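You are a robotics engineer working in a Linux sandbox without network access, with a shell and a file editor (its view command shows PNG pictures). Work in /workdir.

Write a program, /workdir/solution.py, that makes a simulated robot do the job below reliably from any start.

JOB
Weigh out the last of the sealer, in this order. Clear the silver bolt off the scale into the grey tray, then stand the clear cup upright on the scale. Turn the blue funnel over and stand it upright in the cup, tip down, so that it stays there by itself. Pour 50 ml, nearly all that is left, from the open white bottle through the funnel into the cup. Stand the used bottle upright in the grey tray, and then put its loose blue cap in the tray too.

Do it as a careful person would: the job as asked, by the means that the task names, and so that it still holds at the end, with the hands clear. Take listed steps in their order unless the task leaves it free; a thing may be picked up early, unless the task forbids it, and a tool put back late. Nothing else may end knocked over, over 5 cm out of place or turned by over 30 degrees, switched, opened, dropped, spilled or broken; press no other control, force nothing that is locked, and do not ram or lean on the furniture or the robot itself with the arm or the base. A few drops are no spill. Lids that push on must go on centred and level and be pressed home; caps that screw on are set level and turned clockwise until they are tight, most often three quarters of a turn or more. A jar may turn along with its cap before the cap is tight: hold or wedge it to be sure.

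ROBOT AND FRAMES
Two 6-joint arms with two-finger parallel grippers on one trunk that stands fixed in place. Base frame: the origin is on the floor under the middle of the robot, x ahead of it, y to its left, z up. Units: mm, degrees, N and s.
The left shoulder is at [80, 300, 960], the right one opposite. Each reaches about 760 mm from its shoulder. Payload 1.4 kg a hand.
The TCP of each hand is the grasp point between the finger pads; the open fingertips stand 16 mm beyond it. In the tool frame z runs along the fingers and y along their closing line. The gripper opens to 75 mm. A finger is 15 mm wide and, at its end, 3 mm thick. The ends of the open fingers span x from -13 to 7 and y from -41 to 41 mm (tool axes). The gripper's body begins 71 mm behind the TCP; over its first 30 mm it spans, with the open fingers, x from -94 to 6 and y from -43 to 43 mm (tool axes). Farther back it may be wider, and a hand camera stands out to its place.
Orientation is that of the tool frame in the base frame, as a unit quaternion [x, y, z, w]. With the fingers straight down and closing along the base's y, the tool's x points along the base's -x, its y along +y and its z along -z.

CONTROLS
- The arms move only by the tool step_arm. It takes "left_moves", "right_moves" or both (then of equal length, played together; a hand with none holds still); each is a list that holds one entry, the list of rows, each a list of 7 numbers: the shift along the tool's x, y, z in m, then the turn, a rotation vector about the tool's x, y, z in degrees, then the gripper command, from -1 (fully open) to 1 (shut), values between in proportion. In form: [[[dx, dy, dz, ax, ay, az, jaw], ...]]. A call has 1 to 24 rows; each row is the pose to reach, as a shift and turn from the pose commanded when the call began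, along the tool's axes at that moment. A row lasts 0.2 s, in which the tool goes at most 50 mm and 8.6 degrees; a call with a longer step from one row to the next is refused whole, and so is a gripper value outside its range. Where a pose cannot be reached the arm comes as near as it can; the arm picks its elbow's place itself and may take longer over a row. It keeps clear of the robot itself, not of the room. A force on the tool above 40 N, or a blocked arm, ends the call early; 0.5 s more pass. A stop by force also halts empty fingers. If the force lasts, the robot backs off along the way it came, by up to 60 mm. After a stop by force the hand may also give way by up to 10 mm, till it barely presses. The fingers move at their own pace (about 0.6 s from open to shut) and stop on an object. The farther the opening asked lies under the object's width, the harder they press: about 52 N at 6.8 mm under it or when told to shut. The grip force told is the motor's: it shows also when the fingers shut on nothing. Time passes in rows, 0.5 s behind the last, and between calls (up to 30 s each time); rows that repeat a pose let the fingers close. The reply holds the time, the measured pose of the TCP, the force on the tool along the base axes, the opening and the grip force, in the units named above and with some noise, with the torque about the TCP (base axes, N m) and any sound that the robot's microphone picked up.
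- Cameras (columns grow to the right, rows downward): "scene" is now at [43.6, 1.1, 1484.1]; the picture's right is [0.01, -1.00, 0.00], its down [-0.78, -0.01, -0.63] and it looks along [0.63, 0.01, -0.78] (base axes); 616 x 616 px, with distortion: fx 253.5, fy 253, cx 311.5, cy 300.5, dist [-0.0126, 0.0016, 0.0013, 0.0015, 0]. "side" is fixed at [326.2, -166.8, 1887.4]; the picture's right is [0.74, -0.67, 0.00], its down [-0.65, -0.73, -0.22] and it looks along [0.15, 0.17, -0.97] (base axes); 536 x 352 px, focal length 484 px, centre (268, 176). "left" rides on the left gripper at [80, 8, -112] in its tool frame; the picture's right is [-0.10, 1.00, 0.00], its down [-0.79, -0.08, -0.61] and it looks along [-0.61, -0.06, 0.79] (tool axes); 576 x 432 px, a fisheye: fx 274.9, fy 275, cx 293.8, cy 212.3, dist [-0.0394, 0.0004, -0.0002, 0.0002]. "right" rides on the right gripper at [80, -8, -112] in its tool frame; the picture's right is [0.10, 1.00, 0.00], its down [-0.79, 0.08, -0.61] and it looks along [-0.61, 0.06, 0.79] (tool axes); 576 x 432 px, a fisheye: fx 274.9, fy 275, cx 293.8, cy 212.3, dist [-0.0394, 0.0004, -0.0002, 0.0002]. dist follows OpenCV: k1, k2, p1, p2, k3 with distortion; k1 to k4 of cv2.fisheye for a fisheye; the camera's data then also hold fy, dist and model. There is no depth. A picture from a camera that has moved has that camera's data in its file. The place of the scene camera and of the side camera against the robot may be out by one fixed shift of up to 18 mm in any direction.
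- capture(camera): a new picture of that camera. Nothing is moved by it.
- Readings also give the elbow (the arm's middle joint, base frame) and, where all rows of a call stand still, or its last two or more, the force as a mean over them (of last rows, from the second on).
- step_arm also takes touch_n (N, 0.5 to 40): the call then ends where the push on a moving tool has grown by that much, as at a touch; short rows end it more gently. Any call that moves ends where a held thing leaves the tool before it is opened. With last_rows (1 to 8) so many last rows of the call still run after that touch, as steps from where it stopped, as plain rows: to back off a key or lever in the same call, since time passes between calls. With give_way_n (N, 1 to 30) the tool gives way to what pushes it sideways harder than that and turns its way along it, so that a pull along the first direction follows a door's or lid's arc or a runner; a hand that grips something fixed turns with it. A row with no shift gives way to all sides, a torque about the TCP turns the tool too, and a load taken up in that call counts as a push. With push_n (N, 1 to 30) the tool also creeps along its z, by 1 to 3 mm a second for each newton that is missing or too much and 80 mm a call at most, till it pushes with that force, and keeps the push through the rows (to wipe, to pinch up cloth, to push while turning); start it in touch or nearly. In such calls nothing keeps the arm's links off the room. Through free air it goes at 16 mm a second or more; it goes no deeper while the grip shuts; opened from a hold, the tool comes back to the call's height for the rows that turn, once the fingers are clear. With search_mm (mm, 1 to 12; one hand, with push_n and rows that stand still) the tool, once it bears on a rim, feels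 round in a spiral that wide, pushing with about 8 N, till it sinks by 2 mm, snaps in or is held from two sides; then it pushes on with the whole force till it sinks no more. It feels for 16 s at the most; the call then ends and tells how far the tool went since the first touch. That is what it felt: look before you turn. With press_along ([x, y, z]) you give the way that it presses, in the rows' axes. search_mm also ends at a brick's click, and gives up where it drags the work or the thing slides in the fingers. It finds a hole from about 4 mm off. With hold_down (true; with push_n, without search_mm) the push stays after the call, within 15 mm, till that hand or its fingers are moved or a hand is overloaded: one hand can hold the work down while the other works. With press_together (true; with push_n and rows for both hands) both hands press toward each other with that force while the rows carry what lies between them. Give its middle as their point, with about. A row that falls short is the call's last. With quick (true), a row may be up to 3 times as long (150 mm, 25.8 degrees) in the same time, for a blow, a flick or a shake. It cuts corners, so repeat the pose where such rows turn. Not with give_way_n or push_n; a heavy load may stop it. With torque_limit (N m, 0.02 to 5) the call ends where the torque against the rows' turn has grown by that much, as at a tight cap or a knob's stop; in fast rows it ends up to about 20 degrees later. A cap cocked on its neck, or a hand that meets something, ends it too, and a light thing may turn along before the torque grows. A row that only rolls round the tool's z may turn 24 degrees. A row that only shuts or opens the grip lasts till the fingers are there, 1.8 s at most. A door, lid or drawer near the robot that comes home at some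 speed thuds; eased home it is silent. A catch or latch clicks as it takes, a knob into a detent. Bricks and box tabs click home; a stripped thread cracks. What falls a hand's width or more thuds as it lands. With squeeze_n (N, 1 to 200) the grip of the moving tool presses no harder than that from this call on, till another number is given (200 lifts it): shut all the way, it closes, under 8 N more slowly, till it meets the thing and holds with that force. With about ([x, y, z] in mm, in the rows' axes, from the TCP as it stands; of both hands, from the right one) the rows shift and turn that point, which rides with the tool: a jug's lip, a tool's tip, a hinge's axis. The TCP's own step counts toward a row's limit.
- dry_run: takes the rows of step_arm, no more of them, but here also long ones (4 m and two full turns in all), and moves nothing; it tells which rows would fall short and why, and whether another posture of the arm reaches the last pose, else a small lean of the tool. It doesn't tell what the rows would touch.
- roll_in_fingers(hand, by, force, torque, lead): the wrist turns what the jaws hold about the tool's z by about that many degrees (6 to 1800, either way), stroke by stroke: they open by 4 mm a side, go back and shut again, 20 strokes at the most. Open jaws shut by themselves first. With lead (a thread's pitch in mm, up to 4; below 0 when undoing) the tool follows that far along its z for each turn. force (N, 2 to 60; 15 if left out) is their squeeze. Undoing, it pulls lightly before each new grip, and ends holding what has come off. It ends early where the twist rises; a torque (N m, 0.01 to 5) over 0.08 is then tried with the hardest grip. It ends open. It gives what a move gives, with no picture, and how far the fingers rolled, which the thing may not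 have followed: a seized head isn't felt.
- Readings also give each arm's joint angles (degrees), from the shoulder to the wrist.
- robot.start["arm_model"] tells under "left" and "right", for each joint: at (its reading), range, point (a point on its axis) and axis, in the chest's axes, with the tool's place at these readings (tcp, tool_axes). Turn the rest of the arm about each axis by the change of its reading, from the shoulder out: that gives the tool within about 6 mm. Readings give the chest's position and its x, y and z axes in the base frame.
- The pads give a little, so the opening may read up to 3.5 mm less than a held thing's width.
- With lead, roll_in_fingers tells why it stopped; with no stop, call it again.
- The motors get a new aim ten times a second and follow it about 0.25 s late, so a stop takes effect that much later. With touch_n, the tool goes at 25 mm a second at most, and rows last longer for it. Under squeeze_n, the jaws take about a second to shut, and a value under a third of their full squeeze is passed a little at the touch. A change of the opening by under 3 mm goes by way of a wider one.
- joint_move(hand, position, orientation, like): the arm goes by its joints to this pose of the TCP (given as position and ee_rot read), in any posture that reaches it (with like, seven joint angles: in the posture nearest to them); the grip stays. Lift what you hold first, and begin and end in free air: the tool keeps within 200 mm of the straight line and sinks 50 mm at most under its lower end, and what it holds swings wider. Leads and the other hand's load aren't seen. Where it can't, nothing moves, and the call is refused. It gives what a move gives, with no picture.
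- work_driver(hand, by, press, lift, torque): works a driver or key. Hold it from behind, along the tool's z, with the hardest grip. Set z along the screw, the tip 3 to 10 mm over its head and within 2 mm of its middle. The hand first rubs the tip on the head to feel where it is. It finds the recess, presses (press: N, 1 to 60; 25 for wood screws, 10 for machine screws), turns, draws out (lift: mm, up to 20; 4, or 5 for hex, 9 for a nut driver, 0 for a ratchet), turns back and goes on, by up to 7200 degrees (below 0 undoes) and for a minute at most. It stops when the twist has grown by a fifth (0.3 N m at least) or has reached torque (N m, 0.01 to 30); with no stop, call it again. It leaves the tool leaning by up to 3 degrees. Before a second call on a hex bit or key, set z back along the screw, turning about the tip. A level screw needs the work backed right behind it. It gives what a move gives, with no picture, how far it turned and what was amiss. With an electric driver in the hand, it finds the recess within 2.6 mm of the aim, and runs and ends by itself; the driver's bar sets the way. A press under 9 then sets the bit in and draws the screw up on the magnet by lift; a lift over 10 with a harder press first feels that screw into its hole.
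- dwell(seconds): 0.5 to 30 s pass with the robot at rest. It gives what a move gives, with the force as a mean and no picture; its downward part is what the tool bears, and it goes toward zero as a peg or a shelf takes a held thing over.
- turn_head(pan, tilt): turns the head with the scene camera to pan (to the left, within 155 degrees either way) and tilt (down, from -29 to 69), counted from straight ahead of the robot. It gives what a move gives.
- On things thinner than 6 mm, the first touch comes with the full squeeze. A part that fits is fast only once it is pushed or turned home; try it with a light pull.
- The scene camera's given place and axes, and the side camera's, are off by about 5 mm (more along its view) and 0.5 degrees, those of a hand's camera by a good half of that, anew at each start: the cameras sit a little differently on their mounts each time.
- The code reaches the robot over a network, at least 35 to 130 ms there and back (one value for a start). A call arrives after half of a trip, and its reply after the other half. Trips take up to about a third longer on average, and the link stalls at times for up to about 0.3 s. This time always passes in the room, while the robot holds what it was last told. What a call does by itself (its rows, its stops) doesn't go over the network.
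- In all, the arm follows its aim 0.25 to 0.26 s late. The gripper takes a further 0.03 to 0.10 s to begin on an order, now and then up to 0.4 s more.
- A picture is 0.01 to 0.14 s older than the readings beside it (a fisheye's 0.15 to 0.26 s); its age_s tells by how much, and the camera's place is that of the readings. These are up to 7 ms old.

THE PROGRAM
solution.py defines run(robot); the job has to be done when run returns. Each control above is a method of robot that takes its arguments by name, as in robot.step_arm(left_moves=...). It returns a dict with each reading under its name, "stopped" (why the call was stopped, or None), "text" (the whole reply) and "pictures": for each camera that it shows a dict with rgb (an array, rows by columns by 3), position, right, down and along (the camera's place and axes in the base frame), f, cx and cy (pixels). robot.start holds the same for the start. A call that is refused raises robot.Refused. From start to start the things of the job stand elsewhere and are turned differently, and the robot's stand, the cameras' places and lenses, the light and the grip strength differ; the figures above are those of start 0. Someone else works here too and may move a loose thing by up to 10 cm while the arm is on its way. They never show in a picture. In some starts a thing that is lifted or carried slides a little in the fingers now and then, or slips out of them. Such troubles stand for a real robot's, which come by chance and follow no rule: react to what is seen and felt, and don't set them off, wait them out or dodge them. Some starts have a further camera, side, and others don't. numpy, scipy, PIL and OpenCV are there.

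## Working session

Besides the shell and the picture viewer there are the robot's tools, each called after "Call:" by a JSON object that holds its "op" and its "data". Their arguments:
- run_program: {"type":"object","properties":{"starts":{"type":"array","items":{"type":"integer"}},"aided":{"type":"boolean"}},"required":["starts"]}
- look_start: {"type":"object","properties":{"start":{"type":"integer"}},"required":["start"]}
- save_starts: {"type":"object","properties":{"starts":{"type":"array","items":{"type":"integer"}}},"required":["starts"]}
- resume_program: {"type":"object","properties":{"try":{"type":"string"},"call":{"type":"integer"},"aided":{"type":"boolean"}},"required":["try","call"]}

Start 0 reads:
clock: 0.0
left_position: [397.8, 300.6, 885.2]
left_ee_rot: [0.003, 1.0, 0.002, 0.001]
left_ft_force: [-0.3, -0.2, -0.1]
left_ft_torque: [-0.02, -0.02, -0.03]
left_finger_gap: 74.9
left_gripper_force: 0.1
left_joint angles: [0.1, 26.8, 0.0, 93.1, 60.0, 90.3, -0.2]
left_elbow: [198.9, 299.8, 1196.0]
right_position: [306.2, -302.0, 884.2]
right_ee_rot: [-0.002, 1.0, -0.003, 0.002]
right_ft_force: [-0.7, 0.1, -0.3]
right_ft_torque: [-0.03, 0.01, -0.02]
right_finger_gap: 74.9
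right_gripper_force: 0.2
right_joint angles: [-0.1, 7.9, 0.0, 118.4, 53.5, 90.3, -0.3]
right_elbow: [117.0, -300.0, 1221.2]
chest position: [-0.0, -0.1, 960.2]
chest axes: [[1.0, 0.0, 0.0], [0.0, 1.0, 0.0], [0.0, 0.0, 1.0]]
head pan, tilt: [0.7, 51.0]
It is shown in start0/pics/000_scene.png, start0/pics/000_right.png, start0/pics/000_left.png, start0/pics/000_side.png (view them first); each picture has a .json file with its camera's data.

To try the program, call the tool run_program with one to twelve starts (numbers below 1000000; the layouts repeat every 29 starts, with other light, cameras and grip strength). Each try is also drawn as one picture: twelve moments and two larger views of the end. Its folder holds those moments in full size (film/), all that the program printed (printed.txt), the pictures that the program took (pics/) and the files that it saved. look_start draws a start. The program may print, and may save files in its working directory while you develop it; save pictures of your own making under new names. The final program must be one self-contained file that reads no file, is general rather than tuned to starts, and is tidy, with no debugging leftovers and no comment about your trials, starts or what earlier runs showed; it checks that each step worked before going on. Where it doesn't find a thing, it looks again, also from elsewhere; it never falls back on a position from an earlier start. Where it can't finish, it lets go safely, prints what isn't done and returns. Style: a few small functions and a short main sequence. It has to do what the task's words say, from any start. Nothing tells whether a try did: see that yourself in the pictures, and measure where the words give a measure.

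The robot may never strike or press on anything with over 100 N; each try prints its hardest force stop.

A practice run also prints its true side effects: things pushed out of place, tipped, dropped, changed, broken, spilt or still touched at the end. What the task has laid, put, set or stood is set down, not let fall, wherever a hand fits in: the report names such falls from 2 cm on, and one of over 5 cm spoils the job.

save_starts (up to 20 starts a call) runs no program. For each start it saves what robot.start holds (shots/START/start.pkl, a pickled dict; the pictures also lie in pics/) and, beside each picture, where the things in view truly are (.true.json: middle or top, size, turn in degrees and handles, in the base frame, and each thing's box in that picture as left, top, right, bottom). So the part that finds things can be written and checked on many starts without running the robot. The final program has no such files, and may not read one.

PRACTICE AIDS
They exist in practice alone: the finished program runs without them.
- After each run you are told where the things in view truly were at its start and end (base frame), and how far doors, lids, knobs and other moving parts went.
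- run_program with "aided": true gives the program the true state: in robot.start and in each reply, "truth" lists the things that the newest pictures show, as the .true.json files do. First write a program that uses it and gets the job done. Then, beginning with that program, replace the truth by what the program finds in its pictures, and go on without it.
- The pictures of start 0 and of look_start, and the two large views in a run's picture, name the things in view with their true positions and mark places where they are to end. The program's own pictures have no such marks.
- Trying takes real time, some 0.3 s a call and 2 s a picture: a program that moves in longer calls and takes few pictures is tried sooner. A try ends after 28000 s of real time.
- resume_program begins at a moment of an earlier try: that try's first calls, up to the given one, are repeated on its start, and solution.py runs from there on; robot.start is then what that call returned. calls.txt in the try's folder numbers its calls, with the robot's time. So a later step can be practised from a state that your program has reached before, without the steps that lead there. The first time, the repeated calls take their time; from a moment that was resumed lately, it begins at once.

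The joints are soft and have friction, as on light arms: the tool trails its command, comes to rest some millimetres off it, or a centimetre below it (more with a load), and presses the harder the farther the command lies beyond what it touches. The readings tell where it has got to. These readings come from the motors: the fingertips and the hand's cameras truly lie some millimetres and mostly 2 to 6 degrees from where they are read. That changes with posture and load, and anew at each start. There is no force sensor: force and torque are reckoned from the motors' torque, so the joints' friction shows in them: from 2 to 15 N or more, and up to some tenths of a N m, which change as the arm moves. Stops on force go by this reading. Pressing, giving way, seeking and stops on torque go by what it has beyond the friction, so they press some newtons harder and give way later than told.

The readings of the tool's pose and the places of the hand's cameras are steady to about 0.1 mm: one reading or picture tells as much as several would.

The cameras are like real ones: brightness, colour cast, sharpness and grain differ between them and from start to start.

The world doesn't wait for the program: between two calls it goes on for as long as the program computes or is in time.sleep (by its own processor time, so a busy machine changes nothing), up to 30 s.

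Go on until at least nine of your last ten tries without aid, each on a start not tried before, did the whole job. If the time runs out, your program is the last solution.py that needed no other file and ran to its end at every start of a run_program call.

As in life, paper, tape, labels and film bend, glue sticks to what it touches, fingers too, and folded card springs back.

```bash
cd /workdir; ls -laR . | head -50; cat start0/pics/*.json; nproc; free -g; python3 -c "import cv2, scipy, numpy; print(cv2.__version__, scipy.__version__, numpy.__version__)"; pip list 2>/dev/null
```

```text
.:
total 16
drwxr-xr-x  4 agent agent 4096 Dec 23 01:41 .
drwxr-xr-x 22 root  root  4096 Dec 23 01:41 ..
drwxr-xr-x  2 agent agent 4096 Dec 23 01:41 pics
drwxr-xr-x  3 agent agent 4096 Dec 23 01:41 start0

./pics:
total 8
drwxr-xr-x 2 agent agent 4096 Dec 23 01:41 .
drwxr-xr-x 4 agent agent 4096 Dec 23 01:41 ..

./start0:
total 12
drwxr-xr-x 3 agent agent 4096 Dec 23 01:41 .
drwxr-xr-x 4 agent agent 4096 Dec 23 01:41 ..
drwxr-xr-x 2 agent agent 4096 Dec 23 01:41 pics

./start0/pics:
total 1552
drwxr-xr-x 2 agent agent   4096 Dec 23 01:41 .
drwxr-xr-x 3 agent agent   4096 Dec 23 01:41 ..
-rw-r--r-- 1 agent agent    269 Jan  1  1970 000_left.json
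-rw-r--r-- 1 agent agent 346950 Jan  1  1970 000_left.png
-rw-r--r-- 1 agent agent    273 Jan  1  1970 000_right.json
-rw-r--r-- 1 agent agent 394782 Jan  1  1970 000_right.png
-rw-r--r-- 1 agent agent    270 Jan  1  1970 000_scene.json
-rw-r--r-- 1 agent agent 521200 Jan  1  1970 000_scene.png
-rw-r--r-- 1 agent agent    195 Jan  1  1970 000_side.json
-rw-r--r-- 1 agent agent 292691 Jan  1  1970 000_side.png
{"position": [317.8, 308.4, 996.8], "right": [0.102, 0.9947, 0.0064], "down": [0.7856, -0.0844, 0.613], "along": [0.6103, -0.0576, -0.79], "f": 274.9, "cx": 293.8, "cy": 212.3, "fy": 275.0, "dist": [-0.0394, 0.0004, -0.0002, 0.0002], "model": "fisheye", "age_s": 0.227}{"position": [226.1, -310.8, 995.5], "right": [-0.1007, 0.9949, -0.0047], "down": [0.7848, 0.0823, 0.6143], "along": [0.6116, 0.0581, -0.789], "f": 274.9, "cx": 293.8, "cy": 212.3, "fy": 275.0, "dist": [-0.0394, 0.0004, -0.0002, 0.0002], "model": "fisheye", "age_s": 0.235}{"position": [43.6, 1.1, 1484.1], "right": [0.0122, -0.9999, 0.0], "down": [-0.7769, -0.0095, -0.6295], "along": [0.6295, 0.0077, -0.777], "f": 253.5, "cx": 311.5, "cy": 300.5, "fy": 253.0, "dist": [-0.0126, 0.0016, 0.0013, 0.0015, 0], "model": "radial", "age_s": 0.052}{"position": [326.2, -166.8, 1887.4], "right": [0.7444, -0.6678, 0.0], "down": [-0.6511, -0.7258, -0.222], "along": [0.1483, 0.1653, -0.975], "f": 483.6, "cx": 268.0, "cy": 176.0, "age_s": 0.095}2
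               total        used        free      shared  buff/cache   available
Mem:               3           0           3           0           0           3
Swap:              0           0           0
4.12.0 1.16.1 2.3.5
```

View /workdir/start0/pics/000_scene.png

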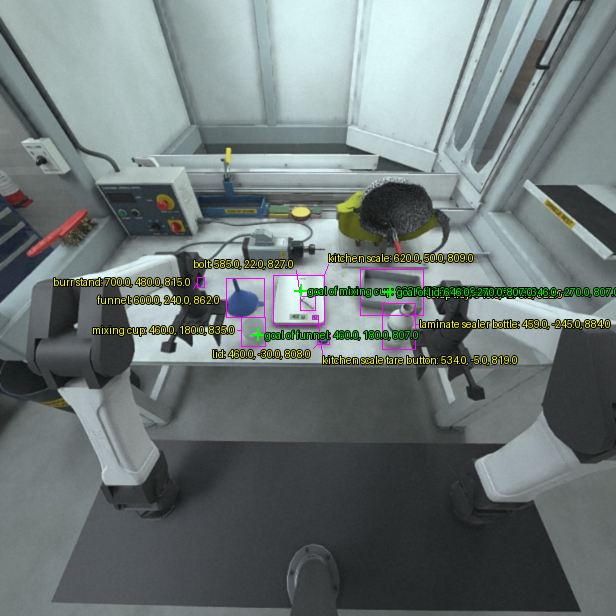

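View /workdir/start0/pics/000_right.png

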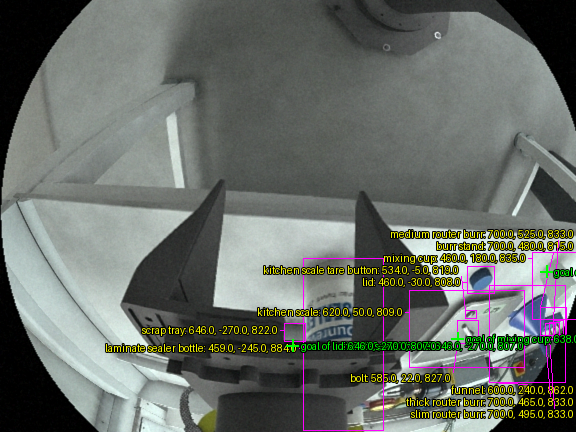

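View /workdir/start0/pics/000_left.png

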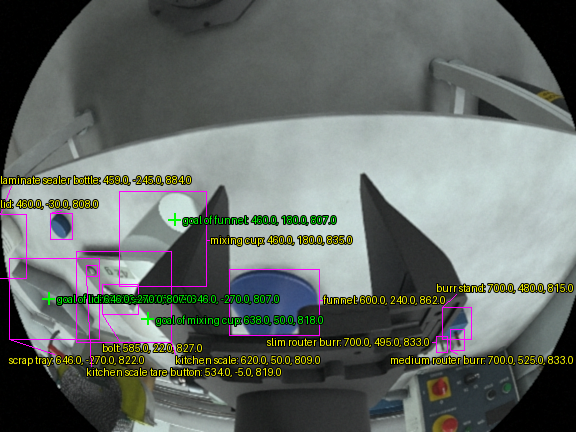

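View /workdir/start0/pics/000_side.png

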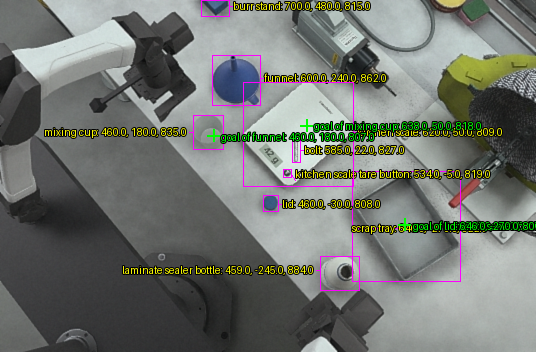

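Call:
{"op": "save_starts", "data": {"starts": [0,1,2,3,4,5,6,7,8,9,10,11,12,13,14,15,16,17,18,19]}}

```text
shots/0: start.pkl, pics/000_scene.true.json, pics/000_right.true.json, pics/000_left.true.json, pics/000_side.true.json
shots/1: start.pkl, pics/000_scene.true.json, pics/000_right.true.json, pics/000_left.true.json, pics/000_side.true.json
shots/2: start.pkl, pics/000_scene.true.json, pics/000_right.true.json, pics/000_left.true.json, pics/000_side.true.json
shots/3: start.pkl, pics/000_scene.true.json, pics/000_right.true.json, pics/000_left.true.json, pics/000_side.true.json
shots/4: start.pkl, pics/000_scene.true.json, pics/000_right.true.json, pics/000_left.true.json, pics/000_side.true.json
shots/5: start.pkl, pics/000_scene.true.json, pics/000_right.true.json, pics/000_left.true.json, pics/000_side.true.json
shots/6: start.pkl, pics/000_scene.true.json, pics/000_right.true.json, pics/000_left.true.json, pics/000_side.true.json
shots/7: start.pkl, pics/000_scene.true.json, pics/000_right.true.json, pics/000_left.true.json, pics/000_side.true.json
shots/8: start.pkl, pics/000_scene.true.json, pics/000_right.true.json, pics/000_left.true.json, pics/000_side.true.json
shots/9: start.pkl, pics/000_scene.true.json, pics/000_right.true.json, pics/000_left.true.json, pics/000_side.true.json
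shots/10: start.pkl, pics/000_scene.true.json, pics/000_right.true.json, pics/000_left.true.json, pics/000_side.true.json
shots/11: start.pkl, pics/000_scene.true.json, pics/000_right.true.json, pics/000_left.true.json, pics/000_side.true.json
shots/12: start.pkl, pics/000_scene.true.json, pics/000_right.true.json, pics/000_left.true.json, pics/000_side.true.json
shots/13: start.pkl, pics/000_scene.true.json, pics/000_right.true.json, pics/000_left.true.json, pics/000_side.true.json
shots/14: start.pkl, pics/000_scene.true.json, pics/000_right.true.json, pics/000_left.true.json, pics/000_side.true.json
shots/15: start.pkl, pics/000_scene.true.json, pics/000_right.true.json, pics/000_left.true.json, pics/000_side.true.json
shots/16: start.pkl, pics/000_scene.true.json, pics/000_right.true.json, pics/000_left.true.json, pics/000_side.true.json
shots/17: start.pkl, pics/000_scene.true.json, pics/000_right.true.json, pics/000_left.true.json, pics/000_side.true.json
shots/18: start.pkl, pics/000_scene.true.json, pics/000_right.true.json, pics/000_left.true.json, pics/000_side.true.json
shots/19: start.pkl, pics/000_scene.true.json, pics/000_right.true.json, pics/000_left.true.json, pics/000_side.true.json
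```

```bash
cd /workdir; cat shots/0/pics/000_scene.true.json; echo; python3 -c "
import pickle
s=pickle.load(open('shots/0/start.pkl','rb'))
for k,v in s.items():
    if k=='pictures':
        for c,p in v.items(): print(c,{a:(b if a!='rgb' else b.shape) for a,b in p.items()})
    else: print(k,v)
"; ls shots/0/pics
```

```text
{"time_s": 0.0, "things": [{"name": "bolt", "centre": [585.0, 22.0, 827.0], "size": [58.0, 20.0, 17.0], "yaw": -134.0, "tilt": 0, "foot_top_z": [818.0, 835.0], "box": [300, 296, 315, 310]}, {"name": "scrap tray", "centre": [646.0, -270.0, 822.0], "size": [200.0, 150.0, 45.0], "yaw": -101.0, "tilt": 0, "foot_top_z": [800.0, 845.0], "box": [360, 269, 423, 315]}, {"name": "mixing cup", "centre": [460.0, 180.0, 835.0], "size": [68.0, 66.0, 70.0], "yaw": -90.0, "tilt": 0, "foot_top_z": [800.0, 870.0], "box": [241, 317, 265, 346]}, {"name": "kitchen scale pan", "top": [638.0, 50.0, 818.0], "size": [146.0, 140.0], "yaw": -90.0}, {"name": "funnel", "centre": [600.0, 240.0, 862.0], "size": [135.0, 115.0, 125.0], "yaw": -90.0, "tilt": 0, "foot_top_z": [800.0, 925.0], "box": [226, 278, 264, 317]}, {"name": "laminate sealer bottle", "centre": [459.0, -245.0, 884.0], "size": [66.0, 66.0, 168.0], "yaw": -52.0, "tilt": 0, "foot_top_z": [800.0, 968.0], "box": [382, 303, 415, 349]}, {"name": "lid", "centre": [460.0, -30.0, 808.0], "size": [34.0, 34.0, 16.0], "yaw": -90.0, "tilt": 0, "foot_top_z": [800.0, 816.0], "box": [317, 333, 329, 344]}, {"name": "kitchen scale tare button", "centre": [534.0, -5.0, 819.0], "handles": [[534.0, -5.0, 821.0]], "moves": "slides", "axis": [0.0, 0.0, -1.0], "now": -0.0, "shut_open": [0.0, 2.0], "box": [312, 315, 318, 319]}, {"name": "kitchen scale", "centre": [620.0, 50.0, 809.0], "size": [170.0, 220.0, 18.0], "yaw": -90.0, "tilt":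 0, "foot_top_z": [800.0, 818.0], "box": [273, 275, 324, 324]}, {"name": "thick router burr", "centre": [700.0, 465.0, 833.0], "size": [9.0, 8.0, 50.0], "yaw": -90.0, "tilt": 0, "foot_top_z": [808.0, 858.0]}, {"name": "burr stand", "centre": [700.0, 480.0, 815.0], "size": [124.0, 44.0, 30.0], "yaw": -90.0, "tilt": 0, "foot_top_z": [800.0, 830.0], "box": [197, 277, 204, 287]}, {"name": "slim router burr", "centre": [700.0, 495.0, 833.0], "size": [8.0, 8.0, 50.0], "yaw": -90.0, "tilt": 0, "foot_top_z": [808.0, 858.0]}, {"name": "medium router burr", "centre": [700.0, 525.0, 833.0], "size": [8.0, 8.0, 50.0], "yaw": -90.0, "tilt": 0, "foot_top_z": [808.0, 858.0]}]}
stopped None
text clock: 0.0
left_position: [397.8, 300.6, 885.2]
left_ee_rot: [0.003, 1.0, 0.002, 0.001]
left_ft_force: [-0.3, -0.2, -0.1]
left_ft_torque: [-0.02, -0.02, -0.03]
left_finger_gap: 74.9
left_gripper_force: 0.1
left_joint angles: [0.1, 26.8, 0.0, 93.1, 60.0, 90.3, -0.2]
left_elbow: [198.9, 299.8, 1196.0]
right_position: [306.2, -302.0, 884.2]
right_ee_rot: [-0.002, 1.0, -0.003, 0.002]
right_ft_force: [-0.7, 0.1, -0.3]
right_ft_torque: [-0.03, 0.01, -0.02]
right_finger_gap: 74.9
right_gripper_force: 0.2
right_joint angles: [-0.1, 7.9, 0.0, 118.4, 53.5, 90.3, -0.3]
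right_elbow: [117.0, -300.0, 1221.2]
chest position: [-0.0, -0.1, 960.2]
chest axes: [[1.0, 0.0, 0.0], [0.0, 1.0, 0.0], [0.0, 0.0, 1.0]]
head pan, tilt: [0.7, 51.0]
clock 0.0
left_position [397.8, 300.6, 885.2]
left_ee_rot [0.003, 1.0, 0.002, 0.001]
left_ft_force [-0.3, -0.2, -0.1]
left_ft_torque [-0.02, -0.02, -0.03]
left_finger_gap 74.9
left_gripper_force 0.1
left_joint angles [0.1, 26.8, 0.0, 93.1, 60.0, 90.3, -0.2]
left_elbow [198.9, 299.8, 1196.0]
right_position [306.2, -302.0, 884.2]
right_ee_rot [-0.002, 1.0, -0.003, 0.002]
right_ft_force [-0.7, 0.1, -0.3]
right_ft_torque [-0.03, 0.01, -0.02]
right_finger_gap 74.9
right_gripper_force 0.2
right_joint angles [-0.1, 7.9, 0.0, 118.4, 53.5, 90.3, -0.3]
right_elbow [117.0, -300.0, 1221.2]
chest position [-0.0, -0.1, 960.2]
chest axes [[1.0, 0.0, 0.0], [0.0, 1.0, 0.0], [0.0, 0.0, 1.0]]
head pan, tilt [0.7, 51.0]
scene {'position': array([4.3600e+01, 1.1000e+00, 1.4841e+03]), 'right': array([ 0.0122, -0.9999,  0.    ]), 'down': array([-0.7769, -0.0095, -0.6295]), 'along': array([ 0.6295,  0.0077, -0.777 ]), 'f': 253.5, 'cx': 311.5, 'cy': 300.5, 'fy': 253.0, 'dist': array([-0.0126,  0.0016,  0.0013,  0.0015,  0.    ]), 'model': 'radial', 'age_s': 0.052, 'rgb': (616, 616, 3)}
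right {'position': array([ 226.1, -310.8,  995.5]), 'right': array([-0.1007,  0.9949, -0.0047]), 'down': array([0.7848, 0.0823, 0.6143]), 'along': array([ 0.6116,  0.0581, -0.789 ]), 'f': 274.9, 'cx': 293.8, 'cy': 212.3, 'fy': 275.0, 'dist': array([-0.0394,  0.0004, -0.0002,  0.0002]), 'model': 'fisheye', 'age_s': 0.235, 'rgb': (432, 576, 3)}
left {'position': array([317.8, 308.4, 996.8]), 'right': array([0.102 , 0.9947, 0.0064]), 'down': array([ 0.7856, -0.0844,  0.613 ]), 'along': array([ 0.6103, -0.0576, -0.79  ]), 'f': 274.9, 'cx': 293.8, 'cy': 212.3, 'fy': 275.0, 'dist': array([-0.0394,  0.0004, -0.0002,  0.0002]), 'model': 'fisheye', 'age_s': 0.227, 'rgb': (432, 576, 3)}
side {'position': array([ 326.2, -166.8, 1887.4]), 'right': array([ 0.7444, -0.6678,  0.    ]), 'down': array([-0.6511, -0.7258, -0.222 ]), 'along': array([ 0.1483,  0.1653, -0.975 ]), 'f': 483.6, 'cx': 268.0, 'cy': 176.0, 'age_s': 0.095, 'rgb': (352, 536, 3)}
arm_model {'left': {'at': [0.06, 26.76, 0.0, 93.14, 59.97, 90.28, -0.22], 'range': [[-148.0, 173.0], [-88.0, 118.0], [0.0, 0.0], [2.0, 175.0], [-88.0, 88.0], [2.0, 178.0], [-118.0, 118.0]], 'point': [[60.0, 300.0, -40.9], [80.0, 300.0, 0.0], [80.0, 300.0, 0.0], [198.9, 299.8, 235.7], [441.2, 299.6, 165.6], [480.8, 299.6, 91.7], [441.4, 299.8, 56.3]], 'axis': [[0.0, 0.0, -1.0], [0.0011, 1.0, 0.0], [0.0, 0.0, 0.0], [0.0011, 1.0, 0.0], [0.0011, 1.0, 0.0], [1.0, -0.0011, 0.0021], [-0.0021, -0.0049, 1.0]], 'slides': [False, False, False, False, False, False, False], 'tcp': [397.7, 300.6, -74.8], 'tool_axes': [[-1.0, 0.0048, -0.0021], [0.0048, 1.0, 0.0049], [0.0021, 0.0049, -1.0]]}, 'right': {'at': [-0.15, 7.95, 0.0, 118.36, 53.49, 90.33, -0.34], 'range': [[-148.0, 173.0], [-88.0, 118.0], [0.0, 0.0], [2.0, 175.0], [-88.0, 88.0], [2.0, 178.0], [-118.0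, 118.0]], 'point': [[60.0, -300.0, -40.9], [80.0, -300.0, 0.0], [80.0, -300.0, 0.0], [116.5, -300.1, 261.5], [349.5, -300.7, 164.8], [389.2, -300.9, 90.9], [349.9, -301.0, 55.5]], 'axis': [[0.0, 0.0, 1.0], [0.0026, 1.0, 0.0], [0.0, 0.0, 0.0], [0.0026, 1.0, 0.0], [0.0026, 1.0, 0.0], [-1.0, 0.0026, -0.0036], [0.0036, -0.0058, -1.0]], 'slides': [False, False, False, False, False, False, False], 'tcp': [306.3, -301.9, -75.7], 'tool_axes': [[-1.0, -0.0033, -0.0035], [-0.0033, 1.0, -0.0058], [0.0036, -0.0058, -1.0]]}}
000_left.json
000_left.png
000_left.true.json
000_right.json
000_right.png
000_right.true.json
000_scene.json
000_scene.png
000_scene.true.json
000_side.json
000_side.png
000_side.true.json
```

Call:
{"op": "save_starts", "data": {"starts": [20,21,22,23,24,25,26,27,28,29,30,31,32,33,34,35,36,37,38,39]}}

```text
shots/20: start.pkl, pics/000_scene.true.json, pics/000_right.true.json, pics/000_left.true.json, pics/000_side.true.json
shots/21: start.pkl, pics/000_scene.true.json, pics/000_right.true.json, pics/000_left.true.json, pics/000_side.true.json
shots/22: start.pkl, pics/000_scene.true.json, pics/000_right.true.json, pics/000_left.true.json, pics/000_side.true.json
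shots/23: start.pkl, pics/000_scene.true.json, pics/000_right.true.json, pics/000_left.true.json, pics/000_side.true.json
shots/24: start.pkl, pics/000_scene.true.json, pics/000_right.true.json, pics/000_left.true.json, pics/000_side.true.json
shots/25: start.pkl, pics/000_scene.true.json, pics/000_right.true.json, pics/000_left.true.json, pics/000_side.true.json
shots/26: start.pkl, pics/000_scene.true.json, pics/000_right.true.json, pics/000_left.true.json, pics/000_side.true.json
shots/27: start.pkl, pics/000_scene.true.json, pics/000_right.true.json, pics/000_left.true.json, pics/000_side.true.json
shots/28: start.pkl, pics/000_scene.true.json, pics/000_right.true.json, pics/000_left.true.json, pics/000_side.true.json
shots/29: start.pkl, pics/000_scene.true.json, pics/000_right.true.json, pics/000_left.true.json, pics/000_side.true.json
shots/30: start.pkl, pics/000_scene.true.json, pics/000_right.true.json, pics/000_left.true.json, pics/000_side.true.json
shots/31: start.pkl, pics/000_scene.true.json, pics/000_right.true.json, pics/000_left.true.json, pics/000_side.true.json
shots/32: start.pkl, pics/000_scene.true.json, pics/000_right.true.json, pics/000_left.true.json, pics/000_side.true.json
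shots/33: start.pkl, pics/000_scene.true.json, pics/000_right.true.json, pics/000_left.true.json, pics/000_side.true.json
shots/34: start.pkl, pics/000_scene.true.json, pics/000_right.true.json, pics/000_left.true.json, pics/000_side.true.json
shots/35: start.pkl, pics/000_scene.true.json, pics/000_right.true.json, pics/000_left.true.json, pics/000_side.true.json
shots/36: start.pkl, pics/000_scene.true.json, pics/000_right.true.json, pics/000_left.true.json, pics/000_side.true.json
shots/37: start.pkl, pics/000_scene.true.json, pics/000_right.true.json, pics/000_left.true.json, pics/000_side.true.json
shots/38: start.pkl, pics/000_scene.true.json, pics/000_right.true.json, pics/000_left.true.json, pics/000_side.true.json
shots/39: start.pkl, pics/000_scene.true.json, pics/000_right.true.json, pics/000_left.true.json, pics/000_side.true.json
```

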